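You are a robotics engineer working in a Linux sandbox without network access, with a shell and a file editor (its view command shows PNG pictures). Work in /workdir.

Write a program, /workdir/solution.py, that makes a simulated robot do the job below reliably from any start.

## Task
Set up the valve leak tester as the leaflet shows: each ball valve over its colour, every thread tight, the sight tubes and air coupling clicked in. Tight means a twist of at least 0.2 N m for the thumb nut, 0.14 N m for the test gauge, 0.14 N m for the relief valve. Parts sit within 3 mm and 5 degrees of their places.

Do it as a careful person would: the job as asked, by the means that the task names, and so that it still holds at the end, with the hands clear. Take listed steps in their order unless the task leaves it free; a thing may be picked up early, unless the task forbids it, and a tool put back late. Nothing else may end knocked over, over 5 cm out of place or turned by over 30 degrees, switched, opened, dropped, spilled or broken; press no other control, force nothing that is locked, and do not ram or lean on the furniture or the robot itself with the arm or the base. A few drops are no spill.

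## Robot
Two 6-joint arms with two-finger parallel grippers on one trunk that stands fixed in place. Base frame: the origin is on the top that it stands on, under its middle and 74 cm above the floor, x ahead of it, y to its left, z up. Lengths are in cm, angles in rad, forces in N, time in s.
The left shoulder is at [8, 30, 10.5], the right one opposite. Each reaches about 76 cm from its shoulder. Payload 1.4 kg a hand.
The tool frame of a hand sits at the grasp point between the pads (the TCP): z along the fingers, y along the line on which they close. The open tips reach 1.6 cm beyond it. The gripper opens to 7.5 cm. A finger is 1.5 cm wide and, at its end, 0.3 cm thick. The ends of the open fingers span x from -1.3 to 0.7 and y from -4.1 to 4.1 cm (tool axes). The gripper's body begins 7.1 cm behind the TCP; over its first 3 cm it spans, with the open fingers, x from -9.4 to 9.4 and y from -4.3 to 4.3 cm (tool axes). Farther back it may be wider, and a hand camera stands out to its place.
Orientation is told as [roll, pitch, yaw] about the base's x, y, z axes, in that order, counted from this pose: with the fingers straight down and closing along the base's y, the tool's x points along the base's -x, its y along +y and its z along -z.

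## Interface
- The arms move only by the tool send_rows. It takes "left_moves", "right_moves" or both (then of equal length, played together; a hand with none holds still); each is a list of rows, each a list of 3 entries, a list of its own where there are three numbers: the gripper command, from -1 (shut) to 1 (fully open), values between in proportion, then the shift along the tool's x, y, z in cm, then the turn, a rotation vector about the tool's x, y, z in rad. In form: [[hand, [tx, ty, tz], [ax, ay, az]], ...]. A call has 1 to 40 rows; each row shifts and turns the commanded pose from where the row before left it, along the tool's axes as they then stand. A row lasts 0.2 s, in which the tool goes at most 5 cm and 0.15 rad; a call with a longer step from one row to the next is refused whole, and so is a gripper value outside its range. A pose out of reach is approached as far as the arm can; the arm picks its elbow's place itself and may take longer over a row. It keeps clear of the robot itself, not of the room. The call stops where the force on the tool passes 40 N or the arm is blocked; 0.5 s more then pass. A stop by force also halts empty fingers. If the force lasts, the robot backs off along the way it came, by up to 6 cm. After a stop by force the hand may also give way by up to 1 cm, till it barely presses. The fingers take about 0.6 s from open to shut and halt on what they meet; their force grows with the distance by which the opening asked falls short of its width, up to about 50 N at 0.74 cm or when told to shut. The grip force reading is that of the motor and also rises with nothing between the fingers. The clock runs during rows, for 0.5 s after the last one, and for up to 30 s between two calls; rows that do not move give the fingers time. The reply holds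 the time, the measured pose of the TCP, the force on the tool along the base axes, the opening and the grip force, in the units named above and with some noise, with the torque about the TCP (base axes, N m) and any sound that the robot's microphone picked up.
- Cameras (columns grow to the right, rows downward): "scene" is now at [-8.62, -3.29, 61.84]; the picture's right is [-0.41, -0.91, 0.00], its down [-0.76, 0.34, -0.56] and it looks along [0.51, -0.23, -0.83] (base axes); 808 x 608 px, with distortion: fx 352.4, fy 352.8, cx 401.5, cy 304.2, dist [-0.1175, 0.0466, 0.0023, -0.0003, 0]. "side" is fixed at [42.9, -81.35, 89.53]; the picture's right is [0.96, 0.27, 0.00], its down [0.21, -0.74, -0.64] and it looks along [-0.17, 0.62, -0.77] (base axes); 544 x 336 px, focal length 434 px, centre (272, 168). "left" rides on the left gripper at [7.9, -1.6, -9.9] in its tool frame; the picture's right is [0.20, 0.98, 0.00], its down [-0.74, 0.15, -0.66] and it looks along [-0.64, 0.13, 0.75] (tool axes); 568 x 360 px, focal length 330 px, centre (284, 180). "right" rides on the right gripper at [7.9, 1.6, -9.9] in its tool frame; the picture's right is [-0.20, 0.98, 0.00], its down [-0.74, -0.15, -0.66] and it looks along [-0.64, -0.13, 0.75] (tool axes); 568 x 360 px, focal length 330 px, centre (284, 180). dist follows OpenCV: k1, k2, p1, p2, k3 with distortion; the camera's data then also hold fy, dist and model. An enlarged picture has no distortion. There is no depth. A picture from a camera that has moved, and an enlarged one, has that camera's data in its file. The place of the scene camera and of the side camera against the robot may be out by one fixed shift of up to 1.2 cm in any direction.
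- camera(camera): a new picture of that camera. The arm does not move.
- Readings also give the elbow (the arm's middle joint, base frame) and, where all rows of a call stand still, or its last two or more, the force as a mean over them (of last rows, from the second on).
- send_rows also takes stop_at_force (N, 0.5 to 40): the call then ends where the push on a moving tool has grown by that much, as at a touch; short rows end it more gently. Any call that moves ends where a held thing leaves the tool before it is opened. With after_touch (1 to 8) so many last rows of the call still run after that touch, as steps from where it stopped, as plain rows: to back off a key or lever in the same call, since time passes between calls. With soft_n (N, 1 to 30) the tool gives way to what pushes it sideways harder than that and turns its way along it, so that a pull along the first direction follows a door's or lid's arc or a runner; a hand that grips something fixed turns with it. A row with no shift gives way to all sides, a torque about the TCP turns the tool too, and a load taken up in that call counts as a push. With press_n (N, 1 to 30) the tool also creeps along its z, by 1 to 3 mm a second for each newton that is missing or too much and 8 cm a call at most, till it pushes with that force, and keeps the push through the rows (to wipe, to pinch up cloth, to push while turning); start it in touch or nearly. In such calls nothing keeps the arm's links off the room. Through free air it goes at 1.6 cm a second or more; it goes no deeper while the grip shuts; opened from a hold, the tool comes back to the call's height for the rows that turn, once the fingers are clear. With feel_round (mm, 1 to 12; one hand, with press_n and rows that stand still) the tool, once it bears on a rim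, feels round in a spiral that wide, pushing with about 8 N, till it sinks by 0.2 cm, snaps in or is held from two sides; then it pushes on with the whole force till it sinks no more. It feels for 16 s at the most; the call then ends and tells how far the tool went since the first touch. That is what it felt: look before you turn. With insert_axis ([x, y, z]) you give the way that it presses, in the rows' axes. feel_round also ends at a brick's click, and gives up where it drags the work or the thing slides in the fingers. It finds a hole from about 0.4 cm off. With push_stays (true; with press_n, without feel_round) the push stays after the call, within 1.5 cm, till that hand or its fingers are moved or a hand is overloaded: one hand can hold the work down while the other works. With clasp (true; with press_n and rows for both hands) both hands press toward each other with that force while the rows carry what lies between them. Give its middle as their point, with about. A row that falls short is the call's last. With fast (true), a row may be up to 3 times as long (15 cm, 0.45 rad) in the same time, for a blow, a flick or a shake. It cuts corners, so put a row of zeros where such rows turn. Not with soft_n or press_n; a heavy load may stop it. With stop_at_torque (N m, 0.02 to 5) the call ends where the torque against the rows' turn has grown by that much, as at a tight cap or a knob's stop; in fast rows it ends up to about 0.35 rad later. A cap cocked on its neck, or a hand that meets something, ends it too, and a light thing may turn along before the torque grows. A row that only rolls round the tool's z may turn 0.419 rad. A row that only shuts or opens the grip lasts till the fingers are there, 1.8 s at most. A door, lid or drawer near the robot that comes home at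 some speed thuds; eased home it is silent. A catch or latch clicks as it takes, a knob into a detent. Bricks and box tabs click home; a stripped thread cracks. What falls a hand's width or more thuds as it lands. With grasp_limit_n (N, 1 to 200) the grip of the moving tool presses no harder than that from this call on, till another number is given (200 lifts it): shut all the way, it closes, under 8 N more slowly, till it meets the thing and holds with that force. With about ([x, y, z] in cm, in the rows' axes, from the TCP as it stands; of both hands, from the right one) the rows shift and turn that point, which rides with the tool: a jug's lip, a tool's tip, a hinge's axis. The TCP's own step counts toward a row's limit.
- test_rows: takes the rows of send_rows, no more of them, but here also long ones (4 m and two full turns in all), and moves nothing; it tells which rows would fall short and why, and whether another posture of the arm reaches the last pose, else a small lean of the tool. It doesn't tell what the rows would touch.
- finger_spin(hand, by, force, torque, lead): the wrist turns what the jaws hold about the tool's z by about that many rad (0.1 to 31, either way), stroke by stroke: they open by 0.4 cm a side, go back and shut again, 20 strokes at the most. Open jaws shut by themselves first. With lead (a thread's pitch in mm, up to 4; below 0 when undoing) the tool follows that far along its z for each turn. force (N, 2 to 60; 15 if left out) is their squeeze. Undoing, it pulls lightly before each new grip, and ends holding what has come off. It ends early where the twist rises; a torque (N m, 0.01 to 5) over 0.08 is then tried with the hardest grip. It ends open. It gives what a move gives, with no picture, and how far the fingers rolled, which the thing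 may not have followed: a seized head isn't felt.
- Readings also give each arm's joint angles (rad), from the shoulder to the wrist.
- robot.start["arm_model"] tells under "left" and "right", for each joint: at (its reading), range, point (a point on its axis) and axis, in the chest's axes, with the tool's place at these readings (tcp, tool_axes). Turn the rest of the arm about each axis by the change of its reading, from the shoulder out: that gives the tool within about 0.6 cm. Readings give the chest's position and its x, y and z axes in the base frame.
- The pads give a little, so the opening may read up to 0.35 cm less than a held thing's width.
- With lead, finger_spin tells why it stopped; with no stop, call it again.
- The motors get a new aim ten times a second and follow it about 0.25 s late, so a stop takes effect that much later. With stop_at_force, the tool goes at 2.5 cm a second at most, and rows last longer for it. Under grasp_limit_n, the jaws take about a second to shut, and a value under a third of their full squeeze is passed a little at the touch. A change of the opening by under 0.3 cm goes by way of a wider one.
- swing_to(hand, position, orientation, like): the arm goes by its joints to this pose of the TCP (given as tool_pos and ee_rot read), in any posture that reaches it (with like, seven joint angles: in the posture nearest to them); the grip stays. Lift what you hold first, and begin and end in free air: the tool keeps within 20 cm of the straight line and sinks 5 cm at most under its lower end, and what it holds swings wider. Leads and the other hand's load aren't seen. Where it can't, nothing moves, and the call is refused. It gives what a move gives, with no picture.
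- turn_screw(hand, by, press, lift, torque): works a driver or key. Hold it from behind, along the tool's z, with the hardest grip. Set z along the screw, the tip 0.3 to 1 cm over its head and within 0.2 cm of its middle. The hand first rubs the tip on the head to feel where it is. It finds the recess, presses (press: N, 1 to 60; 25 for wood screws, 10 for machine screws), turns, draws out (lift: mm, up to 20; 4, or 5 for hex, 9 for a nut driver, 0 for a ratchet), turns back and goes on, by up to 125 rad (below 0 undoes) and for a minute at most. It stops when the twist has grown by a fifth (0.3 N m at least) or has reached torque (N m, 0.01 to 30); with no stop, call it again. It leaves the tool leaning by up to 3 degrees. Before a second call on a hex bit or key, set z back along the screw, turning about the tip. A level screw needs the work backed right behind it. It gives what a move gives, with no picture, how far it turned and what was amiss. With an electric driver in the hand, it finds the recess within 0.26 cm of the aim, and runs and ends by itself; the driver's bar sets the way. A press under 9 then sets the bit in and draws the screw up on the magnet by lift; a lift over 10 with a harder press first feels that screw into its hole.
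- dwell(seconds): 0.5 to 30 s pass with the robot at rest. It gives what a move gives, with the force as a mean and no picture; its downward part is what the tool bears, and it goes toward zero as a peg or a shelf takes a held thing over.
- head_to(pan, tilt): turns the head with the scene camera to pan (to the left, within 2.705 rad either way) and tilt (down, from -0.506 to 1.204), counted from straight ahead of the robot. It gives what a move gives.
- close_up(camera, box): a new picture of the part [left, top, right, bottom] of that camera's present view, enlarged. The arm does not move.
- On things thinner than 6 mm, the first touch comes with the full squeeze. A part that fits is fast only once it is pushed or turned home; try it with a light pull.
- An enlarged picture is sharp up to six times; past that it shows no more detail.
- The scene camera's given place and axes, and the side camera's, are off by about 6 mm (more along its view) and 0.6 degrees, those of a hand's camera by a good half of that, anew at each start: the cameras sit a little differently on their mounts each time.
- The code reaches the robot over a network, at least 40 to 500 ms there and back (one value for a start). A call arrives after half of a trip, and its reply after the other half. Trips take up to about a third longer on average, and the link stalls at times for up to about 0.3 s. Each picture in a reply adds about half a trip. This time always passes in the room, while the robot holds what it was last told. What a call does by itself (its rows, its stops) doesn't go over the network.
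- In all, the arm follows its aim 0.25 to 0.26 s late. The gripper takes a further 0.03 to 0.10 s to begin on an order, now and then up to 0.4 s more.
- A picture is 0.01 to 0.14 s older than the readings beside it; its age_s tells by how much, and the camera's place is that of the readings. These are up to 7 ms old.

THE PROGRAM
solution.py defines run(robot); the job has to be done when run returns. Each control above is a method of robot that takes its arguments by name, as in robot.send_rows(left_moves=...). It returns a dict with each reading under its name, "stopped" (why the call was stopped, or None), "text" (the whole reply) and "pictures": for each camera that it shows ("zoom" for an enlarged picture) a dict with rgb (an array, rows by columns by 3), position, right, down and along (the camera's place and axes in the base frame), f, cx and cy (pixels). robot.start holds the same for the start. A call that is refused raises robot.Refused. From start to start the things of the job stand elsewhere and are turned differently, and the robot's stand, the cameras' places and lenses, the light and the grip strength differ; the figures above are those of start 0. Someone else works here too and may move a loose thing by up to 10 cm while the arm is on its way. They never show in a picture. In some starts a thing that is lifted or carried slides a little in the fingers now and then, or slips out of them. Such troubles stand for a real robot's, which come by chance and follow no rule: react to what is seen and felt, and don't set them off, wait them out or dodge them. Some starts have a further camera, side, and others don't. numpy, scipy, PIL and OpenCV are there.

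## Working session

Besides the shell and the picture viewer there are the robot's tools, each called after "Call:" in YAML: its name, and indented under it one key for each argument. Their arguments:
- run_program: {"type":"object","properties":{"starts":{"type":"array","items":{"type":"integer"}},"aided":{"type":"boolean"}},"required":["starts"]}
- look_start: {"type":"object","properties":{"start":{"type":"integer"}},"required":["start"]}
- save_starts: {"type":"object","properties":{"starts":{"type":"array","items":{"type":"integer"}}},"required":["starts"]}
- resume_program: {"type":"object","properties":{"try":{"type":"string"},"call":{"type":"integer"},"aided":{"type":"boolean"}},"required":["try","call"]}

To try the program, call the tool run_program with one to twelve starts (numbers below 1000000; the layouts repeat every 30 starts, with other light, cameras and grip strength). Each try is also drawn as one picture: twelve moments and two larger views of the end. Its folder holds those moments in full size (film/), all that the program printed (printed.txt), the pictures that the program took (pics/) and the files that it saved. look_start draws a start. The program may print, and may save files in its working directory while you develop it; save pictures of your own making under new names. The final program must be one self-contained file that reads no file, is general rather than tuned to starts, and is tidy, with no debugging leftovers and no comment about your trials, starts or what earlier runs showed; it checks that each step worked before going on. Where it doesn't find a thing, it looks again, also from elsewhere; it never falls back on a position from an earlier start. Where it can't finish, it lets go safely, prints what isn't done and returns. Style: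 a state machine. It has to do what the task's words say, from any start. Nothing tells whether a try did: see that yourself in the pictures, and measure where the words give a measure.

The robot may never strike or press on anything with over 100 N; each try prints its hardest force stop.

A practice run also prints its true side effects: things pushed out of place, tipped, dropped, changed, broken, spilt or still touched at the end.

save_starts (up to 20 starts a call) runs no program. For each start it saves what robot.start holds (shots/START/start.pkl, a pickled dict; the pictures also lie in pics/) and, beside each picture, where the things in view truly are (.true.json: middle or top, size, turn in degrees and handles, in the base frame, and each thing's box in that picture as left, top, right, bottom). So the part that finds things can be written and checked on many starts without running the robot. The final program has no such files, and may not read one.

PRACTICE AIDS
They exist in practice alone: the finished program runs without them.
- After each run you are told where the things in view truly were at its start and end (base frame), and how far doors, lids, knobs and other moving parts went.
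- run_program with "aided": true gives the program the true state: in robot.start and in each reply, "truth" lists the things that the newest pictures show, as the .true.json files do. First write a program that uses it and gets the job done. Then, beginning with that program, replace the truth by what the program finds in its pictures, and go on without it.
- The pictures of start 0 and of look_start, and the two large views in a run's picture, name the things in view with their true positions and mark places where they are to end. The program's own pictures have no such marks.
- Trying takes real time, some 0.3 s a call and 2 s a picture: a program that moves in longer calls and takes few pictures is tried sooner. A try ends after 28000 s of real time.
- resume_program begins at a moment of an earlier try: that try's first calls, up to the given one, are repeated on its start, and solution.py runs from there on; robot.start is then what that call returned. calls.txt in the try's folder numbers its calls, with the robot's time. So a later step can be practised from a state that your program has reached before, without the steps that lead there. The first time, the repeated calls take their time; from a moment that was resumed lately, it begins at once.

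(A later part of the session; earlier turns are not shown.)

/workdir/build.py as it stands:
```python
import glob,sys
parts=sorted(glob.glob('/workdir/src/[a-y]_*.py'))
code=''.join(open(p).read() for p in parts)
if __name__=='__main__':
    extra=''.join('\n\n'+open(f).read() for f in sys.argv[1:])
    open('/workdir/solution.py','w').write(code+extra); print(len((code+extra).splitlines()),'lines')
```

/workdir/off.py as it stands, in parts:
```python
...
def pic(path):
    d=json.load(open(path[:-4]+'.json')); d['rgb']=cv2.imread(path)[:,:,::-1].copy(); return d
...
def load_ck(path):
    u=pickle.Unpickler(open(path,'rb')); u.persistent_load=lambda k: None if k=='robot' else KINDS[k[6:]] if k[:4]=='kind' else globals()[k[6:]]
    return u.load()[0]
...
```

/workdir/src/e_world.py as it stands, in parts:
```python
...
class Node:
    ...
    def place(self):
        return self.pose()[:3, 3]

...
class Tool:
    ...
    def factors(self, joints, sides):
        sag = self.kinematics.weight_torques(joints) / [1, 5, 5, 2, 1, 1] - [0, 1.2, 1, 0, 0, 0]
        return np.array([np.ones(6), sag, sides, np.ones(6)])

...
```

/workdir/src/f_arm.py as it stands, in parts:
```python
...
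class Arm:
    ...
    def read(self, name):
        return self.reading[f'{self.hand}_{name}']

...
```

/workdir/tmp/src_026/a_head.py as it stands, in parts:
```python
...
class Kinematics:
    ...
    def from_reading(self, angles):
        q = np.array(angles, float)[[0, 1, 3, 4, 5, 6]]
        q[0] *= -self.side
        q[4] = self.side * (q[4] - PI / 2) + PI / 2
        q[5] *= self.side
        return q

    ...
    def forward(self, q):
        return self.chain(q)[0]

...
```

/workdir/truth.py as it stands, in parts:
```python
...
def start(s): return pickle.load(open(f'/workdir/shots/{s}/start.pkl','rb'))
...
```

```bash
cd /workdir; cat src/e_world.py
```

```text
# ---------------------------------------------------------------- the filter

FIXED = (0, 0, 0, 0, 0, 0)
ROUGHLY_PLACED = (1., 1., .02, .002, .002, .1)
SEATED = (.03, .03, .02, .01, .01, 0)
FALLEN = (1.5, 1.5, 1., .2, .2, .2)


class Node:
    """A thing or camera whose pose in its parent's frame is estimated."""

    def __init__(self, world, name, parent, local, doubt, shape=None):
        self.world, self.name, self.shape = world, name, shape
        self.slots = world.new_slots(6)
        self.put(parent, local, doubt)
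        world.nodes.append(self)

    def put(self, parent, local, doubt):
        self.parent, self.local = parent, local
        self.world.forget(self.slots, doubt)

    def move_to(self, parent, pose, doubt):
        """Hangs the node on another parent; the pose is given in the base frame."""
        self.put(parent, inverse(parent.pose()) @ pose if parent else pose, doubt)

    def loosen(self, doubt):
        self.world.covariance[self.slots, self.slots] += np.square(doubt)

    def stepped(self):
        step = self.world.step[self.slots]
        return frame(self.local[:3, 3] + step[:3], rot(step[3:]) @ self.local[:3, :3])

    def commit(self):
        self.local = self.stepped()

    def pose(self):
        return self.parent.pose() @ self.stepped() if self.parent else self.stepped()

    def place(self):
        return self.pose()[:3, 3]

    def family(self):
        return [self] + [member for node in self.world.nodes if node.parent is self for member in node.family()]

    def add_slopes(self, slopes, points, directions):
        """Adds how far points on this node go along the directions for a step of each unknown."""
        axes = self.parent.pose()[:3, :3] if self.parent else np.eye(3)
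        slopes[:, self.slots] += np.c_[directions @ axes, np.cross(points - self.place(), directions) @ axes]
        if self.parent:
            self.parent.add_slopes(slopes, points, directions)


class Tool:
    """The true pose of the tool: the joint readings plus offset, sag, play and a passing error."""
    OFFSET = np.full(6, .035)
    SAG = np.array([0, .012, .008, .008, .008, 0])
    PLAY = np.array([.004, .002, .002, .002, .004, .004])
    PASSING = np.array([.002, .002, .002, .003, .003, .004])
    name, shape, parent = 'tool', None, None

    def __init__(self, world, kinematics, joints):
        self.world, self.kinematics = world, kinematics
        self.slots = world.new_slots(24)
        world.forget(self.slots, np.r_[self.OFFSET, self.SAG, self.PLAY, self.PASSING])
        self.errors = np.zeros((4, 6))
        self.joints, self.sides, self.cache = joints, np.zeros(6), (None, None)
        world.nodes.append(self)

    def factors(self, joints, sides):
        sag = self.kinematics.weight_torques(joints) / [1, 5, 5, 2, 1, 1] - [0, 1.2, 1, 0, 0, 0]
        return np.array([np.ones(6), sag, sides, np.ones(6)])

    def set_joints(self, joints, sides):
        self.kept(np.exp(-np.abs(joints - self.joints).max() / .5 - np.abs(sides - self.sides) / 4))
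        self.joints, self.sides, self.cache = joints, sides.copy(), (None, None)

    def kept(self, share):
        """Keeps a share of the passing error and makes room for a new one."""
        slots, covariance = self.slots[18:], self.world.covariance
        self.errors[3] *= share
        covariance[slots] *= np.reshape(share, (-1, 1))
        covariance[:, slots] *= share
        covariance[slots, slots] += (1 - np.square(share)) * self.PASSING ** 2
        self.cache = (None, None)

    def state(self):
        errors = self.errors + self.world.step[self.slots].reshape(4, 6)
        if self.cache[0] != errors.tobytes():
            factors = self.factors(self.joints, self.sides)
            self.cache = errors.tobytes(), (*self.kinematics.chain(self.joints + (errors * factors).sum(0)), factors)
        return self.cache[1]

    def pose(self):
        return self.state()[0]

    def commit(self):
        self.errors += self.world.step[self.slots].reshape(4, 6)

    def joints_for(self, pose, sides):
        """The readings at which the tool truly has this pose."""
        true = self.kinematics.solve(pose)
        return true - (self.errors * self.factors(true, sides)).sum(0)

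    def add_slopes(self, slopes, points, directions):
        _, origins, axes, factors = self.state()
        per_joint = (np.cross(points[:, None] - origins, directions[:, None]) * axes).sum(2)
        slopes[:, self.slots] += (per_joint[:, None] * factors).reshape(-1, 24)


def unhidden(screens, eye, points):
    shown = np.ones(len(points), bool)
    for shape, to_shape in screens:
        if shown.any():
            shown[shown] = ~shape.hides(apply(to_shape, eye), apply(to_shape, points[shown]))
    return shown


class Sight:
    """The edges and spots of one thing that a view should show."""
    GRAZING = .28       # seen more flatly than this, a face mirrors the room and loses its colour

    def __init__(self, view, thing, screens):
        self.view, self.thing = view, thing
        pose, camera = thing.pose(), view.eye.pose()
        eye = apply(inverse(pose), camera[:3, 3])
        edges, spots = thing.shape.edges_from(eye), thing.shape.spots
        points = np.vstack([edges[:, :3], spots[:, :3]])
        sides = np.vstack([edges[:, 6:] * np.sign(eye[2] - edges[:, 2:3]), spots[:, 3:6]])
        placed = apply(pose, points)
        seen = apply(inverse(camera), placed)
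        pixels = view.pixels(seen)
        facing = (unit(eye - points) * sides).sum(1) >= np.repeat([0, self.GRAZING], [len(edges), len(spots)])
        shown = facing & (seen[:, 2] > 3) & view.contains(pixels)
        if view.eye.parent:
            shown &= seen[:, 1] < .4 * seen[:, 2]
        shown[shown] = unhidden(screens, camera[:3, 3], placed[shown])
        self.share = shown.sum() / facing.sum()
        self.edges, self.spots = edges[shown[:len(edges)]], spots[shown[len(edges):]]

    def edge_pixels(self):
        pose = self.thing.pose()
        pixels = self.view.project(apply(pose, self.edges[:, :3]))
        ahead = self.view.project(apply(pose, self.edges[:, :3] + .01 * self.edges[:, 3:6]))
        return pixels, unit(ahead - pixels)[:, ::-1] * [-1, 1]

    def spot_pixels(self):
        return self.view.project(apply(self.thing.pose(), self.spots[:, :3])), self.spots[:, 6].astype(int)

    def slopes(self, local_points, normals):
        """How far the pixels of these points go along the normals for a step of each unknown."""
        points, camera = apply(self.thing.pose(), local_points), self.view.eye.pose()
        seen = apply(inverse(camera), points)
        directions = np.c_[np.broadcast_to(normals, (len(seen), 2)), -(normals * seen[:, :2]).sum(1) / seen[:, 2]]
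        directions = directions * self.view.focal / seen[:, 2:] @ camera[:3, :3].T
        slopes = np.zeros((len(points), len(self.thing.world.step)))
        self.thing.add_slopes(slopes, points, directions)
        self.view.eye.add_slopes(slopes, points, -directions)
        return slopes

    def edge_match(self):
        return self.view.nearest_edges(*self.edge_pixels(), 1.2)[1] if len(self.edges) else np.zeros(0)

    def colour_match(self):
        return self.view.colour_at(*self.spot_pixels())


class World:
    """All estimated poses with their joint covariance."""

    def __init__(self):
        self.nodes, self.covariance, self.step = [], np.zeros((0, 0)), np.zeros(0)
        self.random = np.random.default_rng(0)

    def new_slots(self, count):
        self.covariance, self.step = np.pad(self.covariance, (0, count)), np.pad(self.step, (0, count))
        return np.arange(len(self.step) - count, len(self.step))

    def forget(self, slots, doubt):
        self.covariance[slots], self.covariance[:, slots] = 0, 0
        self.covariance[slots, slots] = np.square(doubt)

    def screens(self, eye):
        """All that may hide something from a camera; the forearm is behind the hand's camera."""
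        return [(node.shape, inverse(node.pose())) for node in self.nodes
                if node.shape and not (eye.parent and node.name == 'forearm')]

    def sights(self, view, things):
        screens = self.screens(view.eye)
        return [Sight(view, thing, screens) for thing in things if thing.shape]

    def rate(self, view, things):
        """How well edges and colours match as things stand, and how many edge points show."""
        sights = self.sights(view, things)
        edges = np.concatenate([sight.edge_match() for sight in sights])
        colours = np.concatenate([sight.colour_match() for sight in sights])
        return edges.mean() if len(edges) else 0., colours.mean() if len(colours) > 2 else 1., len(edges)

    def solve(self, slopes, offsets, weights):
        """The most likely step for these offsets; returns the covariance that goes with it."""
        used = np.flatnonzero(np.abs(slopes).max(0) > 1e-6)
        part, spread = slopes[:, used], self.covariance[:, used]
        information = part.T @ (part * weights[:, None])
        gain = spread @ np.linalg.inv(np.eye(len(used)) + information @ spread[used])
        self.step = gain @ (part.T @ (weights * (offsets + part @ self.step[used])))
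        covariance = self.covariance - gain @ information @ spread.T
        return (covariance + covariance.T) / 2

    def guesses(self, view, sights):
        """Steps that bring the things near their match, from a search as wide as the doubt."""
        edges = [sight.edge_pixels() for sight in sights]
        spots = [sight.spot_pixels() for sight in sights]
        pixels, normals = (np.concatenate(parts) for parts in zip(*edges))
        spot_pixels, colours = (np.concatenate(parts) for parts in zip(*spots))
        slopes = np.array([np.vstack([sight.slopes(getattr(sight, kind)[:, :3], axis)
                                      for kind in ('edges', 'spots') for sight in sights]) for axis in np.eye(2)])
        values, vectors = np.linalg.eigh(self.covariance)
        samples = (vectors * np.sqrt(values.clip(0))) @ self.random.normal(size=(len(values), 40))
        moves = (slopes @ samples).T
        warps = moves - moves.mean(1, keepdims=True)
        reach = int(np.clip(3 * moves.mean(1).std(0).max() + 5, 6, 90))
        count = int(np.clip(2 * warps.var(), 1, 40))
        warps[0] = 0
        found = []
        for warp in warps[:count]:
            shift, score = view.best_shift(pixels + warp[:len(pixels)], normals, spot_pixels + warp[len(pixels):],
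                                           colours, reach)
            found.append((score, (warp + shift).T.ravel()))
        steps = []
        for _, offsets in sorted(found, key=lambda pair: -pair[0])[:1 + count // 10]:
            self.step = np.zeros_like(self.step)
            self.solve(slopes.reshape(len(offsets), -1), offsets, np.full(len(offsets), 5 / len(offsets)))
            steps.append(self.step)
        return steps

    def refine(self, view, things):
        covariance = self.covariance
        for spreads in ((3, 2.2, 1.6), (1.3, 1.1, 1.)):
            sights = [sight for sight in self.sights(view, things) if len(sight.edges)]
            for spread in spreads if sights else ():
                edges = [sight.edge_pixels() for sight in sights]
                slopes = np.vstack([sight.slopes(sight.edges[:, :3], edge[1]) for sight, edge in zip(sights, edges)])
                offsets, weights = view.nearest_edges(*(np.concatenate(parts) for parts in zip(*edges)), spread)
                covariance = self.solve(slopes, offsets, weights / spread ** 2 / (1 + len(weights) / 150))
        return covariance

    def polished(self, views, thing, pose):
        """Where a fallen thing's edges lead from this pose, in ever finer views, and how well it then matches."""
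        thing.put(None, pose, FALLEN)
        for view in views:
            self.refine(view, [thing])
        edges, colours, count = self.rate(views[-1], [thing])
        seen = inverse(views[-1].eye.pose()) @ thing.pose()
        self.step = np.zeros_like(self.step)
        return (count >= 25) * edges * min(.55 + .6 * colours, 1), views[-1].eye.pose() @ seen

    def accept(self, covariance):
        self.covariance = covariance
        for node in self.nodes:
            node.commit()
        self.step = np.zeros_like(self.step)

    def fit(self, view, things, least=.55, keep=True, anew=False):
        """Fits the things to the view; returns the match, or 0 and changes nothing if it is poor.

        With anew, the first thing's former place was only a guess from this view, and counts for nothing.
        """
        sights = self.sights(view, things)
        if sum(len(sight.edges) for sight in sights) < 25:
            return 0.
        best = (0., None, None)
        for step in self.guesses(view, sights):
            self.step = step
            covariance = self.refine(view, things)
            edges, colours, count = self.rate(view, things)
            if count >= 25 and colours > .5 and edges > max(least, best[0]):
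                best = (edges, self.step, covariance)
        if best[0] and keep:
            _, self.step, covariance = best
            if anew:
                things[0].loosen((20, 20, 0, 0, 0, 0))
                covariance = self.refine(view, things)
            self.accept(covariance)
        self.step = np.zeros_like(self.step)
        return best[0]


def search(view, thing, centre, radius, cell=.4, turns=72):
    """Slides and turns a thing's colours over the bench; returns the best scores with their poses."""
    pose, members = thing.pose(), thing.family()
    groups = []
    for member in members:
        spots = member.shape.spots[member.shape.spots[:, 5] > .5]
        points = apply(inverse(pose) @ member.pose(), spots[:, :3]) + pose[2, 3] * UP
        groups.append((int(spots[0, 6]), points, 1 if member is thing else 1.5 / (len(members) - 1)))
    low, high = groups[0][1].min(0) - 2.2, groups[0][1].max(0) + 2.2
    rim = [(x, y, (low[2] + high[2]) / 4) for i, x in enumerate(np.linspace(low[0], high[0], 8))
           for j, y in enumerate(np.linspace(low[1], high[1], 4)) if i in (0, 7) or j in (0, 3)]
    groups.append((MAT, np.array(rim), 1))
    inner = int(radius / cell)
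    border = int(max(norm(group[1][:, :2]).max() for group in groups) / cell) + 2
    ticks = np.arange(-inner - border, inner + border + 1) * cell
    grid = np.dstack(np.meshgrid(ticks + centre[0], ticks + centre[1], indexing='ij'))
    layers = {}

    def layer(colour, height):
        if (colour, height) not in layers:
            pixels = view.project(np.dstack([grid, np.full(grid.shape[:2], height)])).astype(np.float32)
            flat = cv2.remap(view.colours[colour], pixels[..., 0], pixels[..., 1], cv2.INTER_LINEAR)
            layers[colour, height] = cv2.GaussianBlur(flat, (0, 0), .6)
        return layers[colour, height]

    size = 2 * inner + 1
    scores, yaws = np.zeros((size, size), np.float32), np.zeros((size, size))
    for yaw in np.arange(turns) * 2 * PI / turns:
        score = np.ones_like(scores)
        for colour, points, weight in groups:
            total = np.zeros_like(scores)
            for x, y, z in points @ rot_z(yaw).T:
                row, column = border + round(x / cell), border + round(y / cell)
                total += layer(colour, round(z * 2) / 2)[row:row + size, column:column + size]
            score *= (total / len(points)) ** weight
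        yaws[score > scores] = yaw
        scores = np.maximum(scores, score)
    found = []
    for _ in range(4):
        row, column = np.unravel_index(scores.argmax(), scores.shape)
        found.append((scores[row, column] ** (1 / sum(group[2] for group in groups)),
                      frame([*grid[row + border, column + border], pose[2, 3]], rot_z(yaws[row, column]))))
        cv2.circle(scores, (int(column), int(row)), int(2.6 / cell), 0, -1)
    return found


def attitudes(thing):
    """The ways in which a thing may come to lie: on flat ground, and propped up on something."""
    if thing.name == 'plate':
        yaws = np.arange(36) * PI / 36
        return [rot_z(yaw) for yaw in yaws], [rot_z(yaw) @ rot_y(pitch) @ rot_x(roll)
                                              for yaw, pitch, roll in product(yaws, (-.14, 0, .14), (-.5, 0, .5))]
    flat = [rot_z(yaw) @ rot_y(lean) for yaw, lean in product(np.arange(48) * PI / 24, thing.kind.leans)]
    heights, yaws = np.linspace(-1, 1, 300), np.arange(300) * PI * (3 - np.sqrt(5))
    return flat, [rot_z(yaw) @ rot_y(np.arccos(height)) for height, yaw in zip(heights, yaws)]


def alike(thing, pose, other):
    middle = thing.shape.middle()
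    along = thing.name != 'plate' or norm(np.cross(pose[:3, 0], other[:3, 0])) < .15
    return along and norm(pose[:3, 2] - other[:3, 2]) < .3 and norm(apply(pose, middle) - apply(other, middle)) < 2.2


def likely_poses(view, thing, place, reach, ways, count):
    """The attitudes, each slid to its best place, in which a thing looks most like what is seen at a place."""
    camera, found = view.eye.pose(), []
    for nearer, axes in product((-.3, 2.), ways):
        middle = place + nearer * unit(camera[:3, 3] - place)
        fineness = view.focal / apply(inverse(camera), middle)[2]
        thing.local = pose = frame(middle - axes @ thing.shape.middle(), axes)
        sight = Sight(view, thing, [(thing.shape, inverse(pose))])
        if sight.share > .3:
            shift, score = view.best_shift(*sight.edge_pixels(), *sight.spot_pixels(), int(reach * fineness), .7)
            found.append((score, shifted(pose, camera[:3, :2] @ shift / fineness)))
    poses = []
    for _, pose in sorted(found, key=lambda pair: -pair[0]):
        if len(poses) < count and not any(alike(thing, pose, other) for other in poses):
            poses.append(pose)
    return poses
```

```bash
cd /workdir; cat t25.py t26.py off.py full.py dev.py drop2.py; ls runs | tail -40
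```

```text
exec(open('off.py').read())
import re
for d in sorted(glob.glob('/workdir/runs/02[4-7]_start*'),key=lambda d:(int(d.split('start')[1])%30,d)):
    c=sorted(glob.glob(d+'/ck_*_place.pkl'),key=lambda f:int(f.split('ck_')[1].split('_')[0]))
    if not c: continue
    try: job=load_ck(c[min(1,len(c)-1)])
    except Exception as e: print(d,e); continue
    m=job.bench.manifold.pose(); w=job.world; s=job.bench.manifold.slots; p=pic(d+'/pics/000_scene.png')
    print(d[-11:],m[:3,3].round(2),round(np.degrees(np.arctan2(m[1,0],m[0,0])),1),'sd',np.sqrt(np.diag(w.covariance)[s[:3]]).round(2),'scene shift',(job.bench.scene_camera.place()-p['position']).round(1),'given',p['position'],job.arm.tool.errors[0].round(3))
from mont import mont
exec(open('off.py').read())
ims=[];L=[]
for d in ('027_start49','027_start33','027_start39','027_start52','027_start51','027_start56'):
    c=sorted(glob.glob('/workdir/runs/'+d+'/ck_*_place.pkl'),key=lambda f:int(f.split('ck_')[1].split('_')[0])); job=load_ck(c[0]); b=job.bench
    p=pic(f'/workdir/runs/{d}/pics/000_scene.png'); v=View(p,b.mats['scene'],b.scene_camera); k=5
    o=cv2.resize(v.rgb[:,:,::-1],None,fx=k,fy=k,interpolation=cv2.INTER_CUBIC); K=job.arm.kinematics
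    def dots(P,c):
        for x in v.project(P): cv2.circle(o,tuple(((x+.5)*k).astype(int)),2,c,-1)
    dots(apply(b.manifold.pose(),b.manifold.shape.edges[:,:3]),(0,255,255))
    dots(ring(4.6,0,K.base[:2],40)[0],(0,0,255)); dots(ring(4.6,6,K.base[:2],40)[0],(0,128,255))
    c=(v.project(K.base*[1,1,0]+[4,0,0])*k).astype(int); ims.append(o[max(c[1]-330,0):c[1]+300,max(c[0]-330,0):c[0]+300]); L.append(d+str(b.manifold.place().round(1)))
    import truth
    s=truth.start(int(d.split('start')[1])%30); print(d,K.forward(K.from_reading(s['left_joint angles']))[:3,3]-s['left_tool_pos'],s['chest position'], s['arm_model']['left']['joints'][0] if 'joints' in s['arm_model']['left'] else list(s['arm_model']['left'])[:3])
mont(ims,'/workdir/tmp/m.png',3,None,L)
# offline helpers: import build code + dev, load checkpoints and pictures
import build, json, cv2, numpy as np, pickle, os, sys, glob
os.chdir('/workdir/tmp')
exec(build.code); exec(open('/workdir/dev.py').read())
def pic(path):
    d=json.load(open(path[:-4]+'.json')); d['rgb']=cv2.imread(path)[:,:,::-1].copy(); return d
def load_fail(path):
    u=pickle.Unpickler(open(path,'rb')); u.persistent_load=lambda k: None if k=='robot' else KINDS[k[6:]] if k[:4]=='kind' else globals()[k[6:]]
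    job,picture,eye,mat,things=u.load(); return job,View(picture,mat,eye),things
def sd_rel(job,node,eye):
    o=[]
    for d in np.eye(3):
        s=np.zeros((1,len(job.world.step))); p=node.place()[None]; node.add_slopes(s,p,d[None]); eye.add_slopes(s,p,-d[None]); o.append(np.sqrt(s@job.world.covariance@s.T)[0,0])
    return np.array(o)
def load_ck(path):
    u=pickle.Unpickler(open(path,'rb')); u.persistent_load=lambda k: None if k=='robot' else KINDS[k[6:]] if k[:4]=='kind' else globals()[k[6:]]
    return u.load()[0]
import io
def loads_job(b):
    u=pickle.Unpickler(io.BytesIO(b)); u.persistent_load=lambda k: None if k=='robot' else KINDS[k[6:]] if k[:4]=='kind' else globals()[k[6:]]
    return u.load()
_run=Job.run
def _wrap(name):
    f=getattr(Job,name)
    def g(self):
        note('STATE',name,self.seat.label if self.steps and self.seat else '')
        if name in('recover','look_for','give_up') or name=='place' and self.seat.label in('clamp plate','thumb nut 1','gauge','air coupling') and not self.setbacks:
            import traceback; name=='place' or note(STATE.get('why','')); save(self,name)
            if name!='place':
                note('TRUTH',[(t['name'],t['centre'],t['yaw'],t['tilt']) for t in STATE['truth']])
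        try: return f(self)
        except Exception as e:
            import traceback; note('SETBACK',repr(e),[f'{x.name}:{x.lineno}' for x in traceback.extract_tb(e.__traceback__)[1:]]); raise
    g.__name__=name; setattr(Job,name,g)
for _n in 'survey calibrate find_the_rest read_colours place pick_up carry align insert click let_go run_down tighten look_for recover verify search study lay_down park inspect give_up'.split(): _wrap(_n)
_sh=Job.seated_height
def _seated(self,*a):
    h=_sh(self,*a); note('SEATED',h,self.part.local[:3,3],lean_of(self.part.local)); return h
Job.seated_height=_seated
_bt=Job.bring_to
def _bring(self,h,free=False):
    _bt(self,h,free); note('OFF',h,self.part.place()-self.seat_pose()[:3,3],'lean',lean_of(self.part.pose()),'held',self.part.local[:3,3])
Job.bring_to=_bring
def _resume(job,first):
    real=Job.step; used=[]
    def once(s):
        if used: return real.fget(s)
        used.append(1); return first
    Job.step=property(once); job.run()
_rec=Bench.recognise
def _recognise(self,view,part,place,guesses=()):
    t0=time.process_time(); close,found=_rec(self,view,part,place,guesses); top=sorted(found,key=lambda p:-p[0])[:4]
    note('RECOGNISE',part.name,np.round(place,1),[(round(float(m),2),round(float(np.degrees(lean_of(p)))),np.round(apply(p,part.shape.middle()),1).tolist()) for m,p in top],f'{time.process_time()-t0:.0f}s')
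    if top:
        part.put(None,top[0][1],FIXED); o=close.rgb[:,:,::-1].copy()
        for p in self.world.sights(close,[part])[0].edge_pixels()[0]: cv2.circle(o,tuple(np.round(p*16).astype(int)),12,(0,255,255),-1,cv2.LINE_AA,4)
        cv2.imwrite(f'r{STATE["calls"]:04d}.jpg',o); part.put(None,frame(AWAY),FIXED)
    return close,found
Bench.recognise=_recognise
_bw=Planner.best_way
def _best_way(self,part,seat):
    t0=time.process_time(); g,st,rest=_bw(self,part,seat)
    if part.fallen:
        tool=st@g.pose; note('WAY lean',np.degrees(lean_of(part.pose())),'at',np.round(part.middle(),1),'grip',np.degrees(np.arctan2(g.pose[0,2],-g.pose[2,2])),g.width,'tool tilt',np.degrees(np.arctan2(-tool[2,0],-tool[2,2])),'cost',self.awkwardness(tool,g.opening,Room(self.bench,part)),'rest',rest is not None and (np.round(rest[:3,3],1),np.degrees(lean_of(rest))),f'{time.process_time()-t0:.0f}s')
    return g,st,rest
Planner.best_way=_best_way
@guarded
def run(robot):
    if RESUME: job=restore(robot,RESUME[0]); job.steps=[(getattr(job,s.__name__),t) for s,t in job.steps]; getattr(job,RESUME[1]); _resume(job,getattr(job,RESUME[1])); return
    job=STATE['job']=Job(robot); job.run()
RESUME=None
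# ---- development wrapper: logging, overlays, checkpoints
import pickle, os, sys, time, json
np.set_printoptions(suppress=True,linewidth=220,precision=3)
LOG=open('log.txt','a'); STATE={'n':0,'job':None,'calls':0,'truth':[]}
def note(*a):
    j=STATE['job']; LOG.write(f"[{STATE['calls']} {j.arm.reading['clock'] if j and j.arm else 0:.0f}] "+' '.join(f'{x:.3f}' if isinstance(x,(float,np.floating)) else str(x) for x in a)+'\n'); LOG.flush()
class Spy:
    def __init__(s,r): s._r=r; s.start=r.start; s.Refused=r.Refused; STATE['truth']=r.start.get('truth',[])
    def __getattr__(s,k):
        f=getattr(s._r,k)
        def g(**a):
            r=f(**a); STATE['calls']+=1
            if r.get('truth'): STATE['truth']=r['truth']
            if k not in('camera','close_up'):
                h=STATE['job'].arm.hand; rows=a.get(h+'_moves',[])
                extra=[l for l in r['text'].split('\n') if l and 'joints allow' not in l and not any(l.startswith(p) for p in ('clock','left_','right_','chest','head'))]
                note(' ',k,len(rows) or '',{x:(np.round(y,2).tolist() if isinstance(y,list) else y) for x,y in a.items() if x not in('left_moves','right_moves','hand','position','orientation')} or '','t',r.get('clock'),'F',r.get(h+'_contact_force'),'M',r.get(h+'_moment'),'o',r.get(h+'_opening'),r.get(h+'_gripper_force'),*extra)
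            return r
        return g
_fit=World.fit
def fit(self,view,things,least=.55,keep=True,anew=False):
    before=[apply(inverse(view.eye.pose()),t.place()) for t in things[:1]]; t0=time.process_time()
    q=_fit(self,view,things,least,keep,anew); r=self.rate(view,things)
    if not q and keep and r[2]>=25 and STATE.get('dumps',0)<25 and STATE['job'] is not None:
        STATE['dumps']=STATE.get('dumps',0)+1; _P(open(f'fail_{view.no:03d}_{things[0].name[:5]}.pkl','wb')).dump((STATE['job'],view.picture,view.eye,view.mat,things))
    d=view.eye.pose()[:3,:3]@(apply(inverse(view.eye.pose()),things[0].place())-before[0])
    (things[0].name=='finger' and q>.7) or note('fit',getattr(view,'no',''),things[0].name,len(things),round(q,2),'rate',np.round(r,2),'moved',np.round(d,2),f'{time.process_time()-t0:.1f}s')
    if not hasattr(view,'over'): view.over=cv2.resize(view.rgb[:,:,::-1],None,fx=2,fy=2,interpolation=cv2.INTER_CUBIC)
    if keep:
        for s in self.sights(view,things):
            for p in s.edge_pixels()[0]: cv2.circle(view.over,tuple(np.round(((p+.5)*2-.5)*16).astype(int)),12,(0,255,255) if q else (0,0,255),-1,cv2.LINE_AA,4)
        cv2.imwrite(f'v{view.no:03d}.jpg',view.over)
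    return q
World.fit=fit
_view=View.__init__
def vinit(self,*a): _view(self,*a); self.picture=a[0]; self.no=STATE['n']; STATE['n']+=1
View.__init__=vinit
_send=Arm.send
def send(self,*a,**o):
    goal=self.planned; q0=self.kinematics.from_reading(self.read('joint angles')); want=self.joints; l0=getattr(self,'l0',q0*0); l1=self.lag; ok=_send(self,*a,**o); self.l0=self.lag; open('lag.txt','a').write(json.dumps([x.tolist() for x in (q0,want,self.joints,l0,l1,self.lag)])+'\n'); note('   miss',np.round(self.miss(goal),2),'deg',np.round(np.degrees(turn_of(self.pose()[:3,:3]@goal[:3,:3].T)),1),'lag',(self.lag*1000).round().astype(int),'at',np.round(self.pose()[:3,3],1)); return ok
Arm.send=send
def vs_truth(job):
    names={'valve':'ball valve','plate':'clamp plate','nut':'thumb nut','gauge':'test gauge','relief valve':'relief valve','tube':'sight tube'}; o=[]
    for n in job.world.nodes:
        c=[np.array([*t['centre'][:2],t['foot_top_z'][1]]) for t in STATE['truth'] if t['name']==names.get(n.name)]
        if c:
            p=apply(n.pose(),[0,0,KINDS[n.name].top]); d=min((p-x for x in c),key=norm)
            if norm(d)<2.5: o.append(f'{n.name[:5]}{np.round(d,1).tolist()}')
    note('vs truth',*o)
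class _P(pickle.Pickler):
    def persistent_id(s,o):
        if isinstance(o,Spy): return 'robot'
        if isinstance(o,Kind): return 'kind  '+[k for k,v in KINDS.items() if v is o][0]
        if isinstance(o,type) and globals().get(o.__name__) is o and o.__module__==__name__: return 'class '+o.__name__
def save(job,tag):
    _P(open(f"ck_{STATE['calls']}_{tag}.pkl",'wb')).dump((job,STATE['n'],STATE['calls'])); note('checkpoint',tag)
def restore(robot,path):
    u=pickle.Unpickler(open(path,'rb')); u.persistent_load=lambda k: robot if k=='robot' else KINDS[k[6:]] if k[:4]=='kind' else globals()[k[6:]]
    job,STATE['n'],STATE['calls']=u.load(); STATE['job']=job; return job
_search=search
def search(view,thing,*a):
    t0=time.process_time(); f=_search(view,thing,*a); note('search',view.no,thing.name,[(round(float(q),2),p[:2,3].round(1).tolist()) for q,p in f if q>.4],f'{time.process_time()-t0:.1f}s'); return f
def true_of(name,p):
    c=[t for t in STATE['truth'] if t['name']==name]
    return min(c,key=lambda t:norm(np.array(t['centre'])-p)) if c else None
def guarded(f):
    def run(robot):
        import traceback
        try: f(Spy(robot))
        except Exception as e: note(traceback.format_exc()); print('ERR',repr(e))
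    return run
def look_at(job,tag,size=10):
    v=job.bench.look(); z=job.bench.look_closer(v,job.part.place(),size); cv2.imwrite(f'z_{tag}.png',z.rgb[:,:,::-1])
# experiment: open the fingers in mid-carry, so that the recovery has to run
def pick_drops(robot):
    s=robot.start; rng=np.random.default_rng(int(s['pictures']['scene']['rgb'][::20,::20].sum()))
    first=rng.choice(['valve','valve','valve','air coupling','air coupling','clamp plate','thumb nut 1','thumb nut 2','gauge','relief valve'])
    return [f'ball valve {rng.integers(1,7)}' if first=='valve' else str(first),f'sight tube {rng.integers(1,7)}']
_carry=Job.carry
def carry(self):
    todo=STATE.setdefault('drops',pick_drops(self.robot) if not RESUME else [])
    if self.seat.label in todo:
        todo.remove(self.seat.label); real=self.robot.send_rows; arm=self.arm; rng=np.random.default_rng(STATE['calls']); key=arm.hand+'_moves'
        def once(**a):
            del self.robot.send_rows
            rows=a[key]; n=int(rng.integers(3,len(rows)+1)); rows=[list(r) for r in rows[:n]]
            for r in rows[-2:]: r[0]=2*(self.grip.width+1.5)/7.5-1
            real(**{key:rows}); note('FORCED DROP',self.seat.label,n,len(a[key])); print('FORCED DROP',self.seat.label); r=dict(real(**{key:[[-1,[0,0,0],[0,0,0]]]})); r['stopped']='dropped'; return r
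        self.robot.send_rows=once
    return _carry(self)
carry.__name__='carry'; Job.carry=carry
_recover=Job.recover
def recover(self):
    if STATE['calls']>1200: self.setbacks=99; print('CAPPED'); return self.step
    return _recover(self)
recover.__name__='recover'; Job.recover=recover
024_start5
024_start6
024_start7
024_start8
025_start0
025_start1
025_start12
025_start17
025_start19
025_start2
025_start20
025_start25
025_start3
025_start4
025_start6
025_start9
026_start11
026_start12
026_start15
026_start16
026_start18
026_start19
026_start21
026_start22
026_start26
026_start28
026_start6
026_start9
027_start33
027_start36
027_start37
027_start39
027_start40
027_start43
027_start44
027_start45
027_start49
027_start51
027_start52
027_start56
```

```bash
cd /workdir; cat mock.py; cat t24.py; cat truth.py; cat par.sh
```

```text
import build, sys, time, pickle, os, json
exec(build.code); import truth
np.set_printoptions(suppress=True,linewidth=220,precision=2)
class Refused(Exception): pass
class Mock:
    Refused=Refused
    def __init__(s,n): s.start=truth.start(n); s.start.setdefault('text',''); s.job=None; s.calls=0; s.rows=0; s.pics=0; s.lim=0; s.worst={}; s.tag=''
    def bind(s,job):
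        s.job=job; a=job.arm; s.k=a.kinematics; s.q=a.joints.copy(); s.cmd=s.k.forward(s.q); s.open=7.5
    def reply(s):
        a=s.job.arm; h=a.hand; q=s.q.copy(); k=s.k
        q=np.array(a.joints) if s.follow else q
        s.q=q.copy(); r=q.copy(); r[0]*=-k.side; r[4]=k.side*(r[4]-PI/2)+PI/2; r[5]*=k.side
        s.calls+=1
        return {'stopped':None,'text':'heard: snap','clock':0,f'{h}_joint angles':[r[0],r[1],0,r[2],r[3],r[4],r[5]],f'{h}_opening':s.open,f'{h}_moment':[0,0,1. if s.lim==200 and s.open>0 and a.width==0 else 0]}
    follow=True
    def send_rows(s,grasp_limit_n=None,**m):
        rows=list(m.values())[0]; s.rows+=len(rows); assert len(rows)<=40
        s.lim=grasp_limit_n or s.lim
        for g,t,r in rows: assert norm(np.array(t))<=5 and norm(np.array(r))<=.15
        w=(rows[-1][0]+1)/2*7.5; s.open=w if w>0 else s.job.grip.width-.05
        return s.reply()
    def swing_to(s,**k): return s.reply()
    def dwell(s,**k): return s.reply()
def place_truth(b,n):
    T=truth.things(n); get=lambda name:[t for t in T if t['name']==name]
    p=truth.start(n)['pictures']['scene']; v=b.view_of('scene',p)
    pl=get('clamp plate'); m=search(v,b.manifold,(30,0),55,.4,72)[0][1]
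    if pl and (np.array(pl[0]['centre'])-m[:3,3])@m[:3,1]<0: m=m@frame(axes=rot_z(PI))
    b.manifold.put(None,m,FIXED)
    b.plate.put(None,frame([*pl[0]['centre'][:2],1.2],rot_z(np.radians(pl[0]['yaw']))) if pl else shifted(m@frame([0,16,0]),-1.6*UP),FIXED)
    for tray,name,dflt in zip(b.trays,('ball valve','sight tube','test gauge'),((-24,-6),(25,-2),(29,15))):
        c=get(name); z=tray.local[2,3]
        if len(c)==6:
            P=np.array([t['centre'][:2] for t in c]); mid=P.mean(0); d=np.linalg.svd(P-mid)[2][0]; tray.put(None,frame([*mid,z],rot_z(np.arctan2(d[1],d[0]))),FIXED)
        elif name=='test gauge' and c: tray.put(None,frame([*c[0]['centre'][:2],z],rot_z(np.radians(c[0]['yaw']))),FIXED)
        else:
            f=search(v,tray,m[:3,3],45,.4,72)[0]; tray.put(None,f[1] if f[0]>.6 else frame([*apply(m,[*dflt,0])[:2],z],m[:3,:3]),FIXED)
    c=[t['centre'][:2] for t in get('thumb nut')]+[apply(m,[-22,14,0])[:2],apply(m,[-26,5,0])[:2]]
    for nut,x in zip(b.nuts,c): nut.put(None,frame([*x,0]),FIXED)
    b.note_cover(v); b.raise_walls()
    b.strip=np.eye(3)[[1,0,2,2,1,0]]
    for valve,c in zip(b.trays[0].family()[1:],(0,1,2,2,1,0)): valve.votes=np.eye(3)[c]*3
World.fit=lambda *a,**k:.9; World.rate=lambda *a:(.9,1,100); Bench.fit=lambda *a,**k:.9
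def look(b,c=None): b.robot.pics+=1
Bench.look=look
_step=Arm.step_to
def step(a,j):
    _step(a,j); R=a.robot; job=R.job; pose=a.kinematics.forward(j); b=job.bench
    if R.key!=(len(job.steps),R.tag): R.key=(len(job.steps),R.tag); R.room=Room(b,job.part if job.steps else None); R.pts=R.room.points
    o=max(a.width,R.open); pts=R.pts[norm(R.pts[:,:2]-pose[:2,3])<16]; g={'self':a.robot_gap(pose,o)}
    if len(pts): g['finger']=a.finger_gap(pose,o,pts); g['body']=a.body_gap(pose,o,np.c_[pts,np.zeros(len(pts))])
    w=b.walls[norm(b.walls[:,:2]-pose[:2,3])<16]
    if len(w): g['wall']=a.body_gap(pose,o,np.c_[w,np.zeros(len(w))])
    f,bd=(R.room.ground_gap(apply(pose,c)).min() for c in a.corners(o)); g['fground']=f; g['bground']=bd
    for k,v in g.items():
        if v<R.worst.get(k,(99,))[0]: R.worst[k]=(round(float(v),1),job.steps and job.seat and job.seat.label,R.tag)
Arm.step_to=step
_bg=Planner.best_way
def bg(p,part,seat):
    t0=time.process_time(); g,st,rest=_bg(p,part,seat); t=np.arctan2(g.pose[0,2],-g.pose[2,2]); t=-t
    if part.fallen: p.arm.robot.info.append(f'\n     WAY {part.name} lean {np.degrees(lean_of(part.pose())):.0f} grip {np.degrees(t):.0f} w{g.width} tool {np.degrees(np.arccos(-(st@g.pose)[2,2])):.0f} cost {p.awkwardness(st@g.pose,g.opening,Room(p.bench,part)):.1f} rest {rest is not None and round(np.degrees(lean_of(rest)))} {time.process_time()-t0:.0f}s')
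    elif abs(t)>.01 or g.cost>.5: p.arm.robot.info.append(f'{part.name[:5]}:{t:.2f}'+(f'/{g.cost:.1f}' if part.name=='plate' else ''))
    return g,st,rest
Planner.best_way=bg
_st=Planner.stroke
def st(p,part):
    r=_st(p,part)
    if r[0]-r[1]<3.5: p.arm.robot.info.append(f'{part.name[:3]}[{r[0]:.1f},{r[1]:.1f}]')
    return r
Planner.stroke=st
for name in 'place pick_up carry insert click let_go run_down tighten recover park lay_down calibrate'.split():
    def w(f,name):
        def g(s): s.robot.tag=name; return f(s)
        g.__name__=name; return g
    setattr(Job,name,w(getattr(Job,name),name))
def survey(s): return s.next_step
for name in ('survey','find_the_rest','read_colours','inspect'): setattr(Job,name,survey)
def study(s): s.part.local=s.part.local.copy(); return s.place
Job.study=study
_sh=Job.seated_height
def sh(s,view=None):
    return _sh(s,1)
Job.seated_height=sh
def click(s): s.bring_to(0); return s.let_go
Job.click=click
if __name__=='__main__':
  for n in map(int,sys.argv[1:]):
    t0=time.time(); R=Mock(n); R.info=[]; R.key=None; job=Job(R); R.bind(job); place_truth(job.bench,n); k=job.arm.kinematics; m=job.bench.manifold.pose()
    print(n,job.arm.hand,'r',[round(float(k.distance(apply(m,[*p,0])))) for p in [(-13.8,0),(0,0),(13.8,0),*PORTS.values()]],'trays',[round(float(k.distance(t.place()))) for t in job.bench.trays+job.bench.nuts+[job.bench.plate]],flush=True)
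    job.run(); print('   ',R.calls,'calls',R.rows,'rows',R.pics,'pics',f'{time.time()-t0:.0f}s',R.worst,' '.join(dict.fromkeys(R.info)),flush=True)
exec(open('off.py').read())
def parts(P,pose,opening,room):
    arm=P.arm; q=arm.tool.joints_for(pose,np.zeros(6)); m=np.minimum(q-Kinematics.LOW,Kinematics.HIGH-q)
    f,b=(room.ground_gap(apply(pose,c)).min() for c in arm.corners(opening)); pts=room.points[norm(room.points[:,:2]-pose[:2,3])<18]
    return f'cost {P.awkwardness(pose,opening,room):.1f} margin {m.min():.2f} j{m.argmin()} robot {arm.robot_gap(pose,opening):.1f} fg {f:.1f} bg {b:.1f} wall {P.wall_gap(pose,opening):.1f} fin {arm.finger_gap(pose,opening,pts):.1f} body {arm.body_gap(pose,opening,np.c_[pts,np.zeros(len(pts))]):.1f}'
if __name__=='__main__':
    job=load_ck('/workdir/runs/027_start49/ck_284_recover.pkl'); P=job.planner; part=job.part; room=Room(job.bench,part); print(job.arm.tool.errors, part.place())
    for yaw in np.linspace(1.9,-1.9,39)[:26]: print(round(yaw,1),parts(P,P.round_part(part,yaw),grip_on(part).opening,room))
    job=load_ck('/workdir/runs/027_start37/ck_152_place.pkl'); P=job.planner; part=job.bench.plate; room=Room(job.bench,part); print(job.arm.tool.errors, part.pose(), job.seat_pose())
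    if part.pose()[:3,0]@job.seat_pose()[:3,0]<0: part.local=part.local@frame(axes=rot_z(PI))
    for tilt,turn in product(TILTS,(0,PI)):
        g=grip_on(part,tilt,0,turn); print(tilt,round(turn),parts(P,part.pose()@g.pose,g.opening,room),'|',parts(P,shifted(part.pose()@g.pose,3.6*UP),g.opening,room)[:26],'|',parts(P,job.seat_pose()@g.pose,g.opening,room)[:26])
import json,glob,pickle,numpy as np
def things(s):
    o={}
    for f in glob.glob(f'/workdir/shots/{s}/pics/*.true.json'):
        for t in json.load(open(f))['things']:
            o[(t['name'],tuple(t['centre']))]=t
    return list(o.values())
def start(s): return pickle.load(open(f'/workdir/shots/{s}/start.pkl','rb'))
if __name__=='__main__':
  names={}
  for s in range(30):
    T=things(s); st=start(s)
    d={}
    for t in T:
        d.setdefault(t['name'],[]).append(t); names[t['name']]=t
    line=f"{s:2d} {'S' if 'side' in st['pictures'] else '-'} "
    for n in ['ball valve','clamp plate','thumb nut','sight tube','test gauge']:
        if n in d:
            c=np.mean([t['centre'] for t in d[n]],0)
            if n=='thumb nut': line+=' nut '+' '.join(f"({t['centre'][0]:.0f},{t['centre'][1]:.0f})" for t in d[n])
            else: line+=f" {n[:5]}{len(d[n])} ({c[0]:.0f},{c[1]:.0f},{d[n][0]['yaw']:.0f})"
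    p=st['pictures']['scene']
    print(line, '| cam',p['position'],p['rgb'].shape[:2],round(p['f']), st['head pan, tilt'], 'L',np.round(st['left_tool_pos']),'R',np.round(st['right_tool_pos']), st['chest position'])
  for n,t in names.items(): print(t)
#!/bin/bash
# par.sh script args... : runs the script once per arg, two at a time
s=$1; shift; printf '%s\n' "$@" | OMP_NUM_THREADS=1 OPENBLAS_NUM_THREADS=1 xargs -P2 -I{} sh -c "python3 $s {} > tmp/o{}.txt 2>&1"
```

```bash
cd /workdir; cat > t27.py <<'E'
import truth
exec(open('off.py').read())
import re
for d in sorted(glob.glob('/workdir/runs/02[6-7]_start*'),key=lambda d:(int(d.split('start')[1])%30,d)):
    c=sorted(glob.glob(d+'/ck_*_place.pkl'),key=lambda f:int(f.split('ck_')[1].split('_')[0]))
    if not c: continue
    try: job=load_ck(c[0])
    except Exception as e: print(d,e); continue
    n=int(d.split('start')[1])%30; T=truth.things(n); s=truth.start(n); a=job.arm; K=a.kinematics
    q=K.from_reading(s[a.hand+'_joint angles']); e=a.tool.errors.copy(); e[2:]=0
    home=K.forward(q+(e*a.tool.factors(q,np.zeros(6))).sum(0))[:3,3]-K.forward(q)[:3,3]
    ds=[]
    for name,things in (('thumb nut',job.bench.nuts),('clamp plate',[job.bench.plate]),('test gauge',[p for p in job.bench.parts if p.name=='gauge'])):
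        for t in T:
            if t['name']==name: ds.append(min((p.place()[:2]-t['centre'][:2] for p in things),key=norm))
    p=pic(d+'/pics/000_scene.png')
    print(d[-11:],n,a.hand,'home err',home.round(2),'things',np.median(ds,0).round(2),'scene',(job.bench.scene_camera.place()-p['position']).round(1),'home',np.round(s[a.hand+'_tool_pos'],0),e[0].round(3),e[1].round(3))
E
python3 t27.py
```

```text
027_start33 3 left home err [ 0.75 -0.19 -0.23] things [ 0.63 -0.17] scene [ 0.7  1.1 -0.3] home [40. 30. 12.] [-0.006  0.009 -0.011 -0.019 -0.004 -0.017] [0.    0.006 0.    0.005 0.    0.   ]
/026_start6 6 right home err [-0.5  -0.18  0.2 ] things [-0.58 -0.05] scene [-1.1  0.3  0.4] home [ 40. -30.  12.] [-0.002  0.007 -0.013  0.034 -0.002  0.019] [ 0.    -0.     0.002  0.014  0.008  0.   ]
027_start36 6 right home err [-0.53 -0.28  0.22] things [-0.55 -0.16] scene [ 0.  -0.8  0.6] home [ 40. -30.  12.] [-0.004  0.006 -0.011  0.033 -0.003  0.023] [ 0.    -0.001 -0.001  0.002  0.     0.   ]
027_start37 7 right home err [ 1.21 -0.04  0.26] things [1.24 0.05] scene [1.7 0.5 0.1] home [ 39. -30.  13.] [ 0.002  0.002 -0.023 -0.029 -0.008  0.   ] [ 0.     0.001 -0.001  0.012  0.008  0.   ]
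/026_start9 9 left home err [-2.34  0.2   0.33] things [-2.56  0.33] scene [-1.6 -0.3 -0.5] home [40. 30. 11.] [ 0.016  0.002  0.007  0.092 -0.009  0.044] [ 0.    -0.001  0.     0.004  0.002  0.   ]
027_start39 9 left home err [-2.4   0.18  0.35] things [-2.67  0.43] scene [-2.4 -0.8  1.2] home [40. 30. 11.] [ 0.015  0.002  0.008  0.094 -0.007  0.05 ] [ 0.    -0.     0.002  0.008 -0.005  0.   ]
026_start11 11 right home err [-1.08  0.19  0.32] things [-0.81  0.38] scene [-0.9  0.7  0.5] home [ 40. -30.  12.] [-0.017  0.006 -0.01   0.056  0.032 -0.049] [ 0.    -0.     0.005  0.014  0.     0.   ]
026_start12 12 left home err [-0.66  0.67  0.18] things [-0.81  0.71] scene [-0.8 -0.3  0. ] home [40. 30. 13.] [ 0.015  0.    -0.005  0.033 -0.007 -0.069] [ 0.     0.005  0.002 -0.002 -0.001  0.   ]
027_start43 13 left home err [-0.29  0.13  0.25] things [-0.27  0.08] scene [-0.3 -0.7  0. ] home [40. 30. 12.] [ 0.001 -0.    -0.01   0.022 -0.001 -0.025] [ 0.     0.005 -0.002  0.001  0.002  0.   ]
027_start44 14 left home err [0.19 0.42 0.19] things [0.14 0.35] scene [ 0.6  1.1 -0.3] home [40. 30. 12.] [ 0.     0.003 -0.015  0.006  0.017 -0.031] [ 0.     0.004 -0.001  0.    -0.001  0.   ]
026_start15 15 left home err [-0.06  0.24  0.09] things [-0.19  0.14] scene [-0.3  0.5  0.8] home [40. 30. 12.] [ 0.001  0.003 -0.008  0.011 -0.005 -0.065] [0.    0.002 0.003 0.012 0.005 0.   ]
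027_start45 15 left home err [ 0.03 -0.16  0.03] things [ 0.07 -0.12] scene [ 0.  -0.8  0. ] home [40. 30. 12.] [-0.011  0.005 -0.009  0.009 -0.004 -0.063] [0.    0.003 0.004 0.013 0.01  0.   ]
026_start16 16 left home err [ 0.4  -0.28  0.21] things [ 0.64 -0.25] scene [ 0.5  0.4 -0. ] home [40. 30. 11.] [-0.008 -0.001 -0.011 -0.006 -0.    -0.002] [ 0.     0.003 -0.002 -0.001 -0.001  0.   ]
026_start18 18 left home err [-0.46  0.55 -0.07] things [-0.53  0.59] scene [ 0.2  1.2 -0.2] home [40. 30. 12.] [-0.005  0.005 -0.005  0.025  0.042 -0.003] [ 0.     0.009 -0.001 -0.    -0.     0.   ]
026_start19 19 left home err [-1.61  0.27 -0.02] things [-1.78  0.05] scene [-2.5 -1.   1.1] home [40. 30. 12.] [-0.004  0.009  0.004  0.065  0.025  0.007] [ 0.    -0.002  0.006  0.021  0.003  0.   ]
027_start49 19 left home err [-1.69  0.36  0.13] things [-1.76  0.26] scene [-0.9  1.3 -0.5] home [40. 30. 12.] [-0.001  0.002  0.006  0.066  0.027  0.012] [0.    0.002 0.005 0.017 0.003 0.   ]
026_start21 21 left home err [ 0.82 -0.63  0.22] things [ 1.09 -0.5 ] scene [ 1.4 -0.4 -0.5] home [40. 30. 13.] [-0.004 -0.006 -0.011 -0.025 -0.026  0.016] [ 0.     0.006 -0.002  0.    -0.003  0.   ]
027_start51 21 left home err [ 0.89 -0.27  0.15] things [ 0.91 -0.16] scene [1.5 0.9 0.5] home [40. 30. 13.] [ 0.007 -0.003 -0.011 -0.027 -0.025  0.019] [ 0.     0.004 -0.     0.001 -0.     0.   ]
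026_start22 22 left home err [0.84 0.24 0.16] things [0.83 0.28] scene [ 0.9 -0.1 -0.3] home [40. 30. 12.] [ 0.004  0.006 -0.021 -0.015  0.007  0.004] [ 0.     0.001 -0.     0.004  0.005  0.   ]
027_start52 22 left home err [ 0.8  -0.02 -0.03] things [ 0.88 -0.04] scene [ 0.7  0.3 -1. ] home [40. 30. 12.] [-0.003  0.005 -0.016 -0.018  0.006  0.006] [ 0.     0.007 -0.001 -0.    -0.001  0.   ]
026_start26 26 left home err [-1.43 -0.3   0.13] things [-1.41 -0.18] scene [-0.6 -0.   0.4] home [40. 30. 12.] [ 0.019  0.002  0.003  0.057 -0.055  0.001] [ 0.     0.004 -0.001  0.002 -0.003  0.   ]
027_start56 26 left home err [-1.38  0.03  0.29] things [-1.66  0.11] scene [-1.2 -1.5  1. ] home [40. 30. 12.] [ 0.028  0.001  0.     0.059 -0.054  0.   ] [ 0.     0.002 -0.002  0.002  0.002  0.   ]
026_start28 28 left home err [-0.42  0.23 -0.01] things [-0.56  0.3 ] scene [ 0.1 -1.2  1.6] home [40. 30. 12.] [ 0.001  0.011 -0.012  0.03   0.014  0.012] [ 0.     0.004  0.006  0.012 -0.003  0.   ]
```

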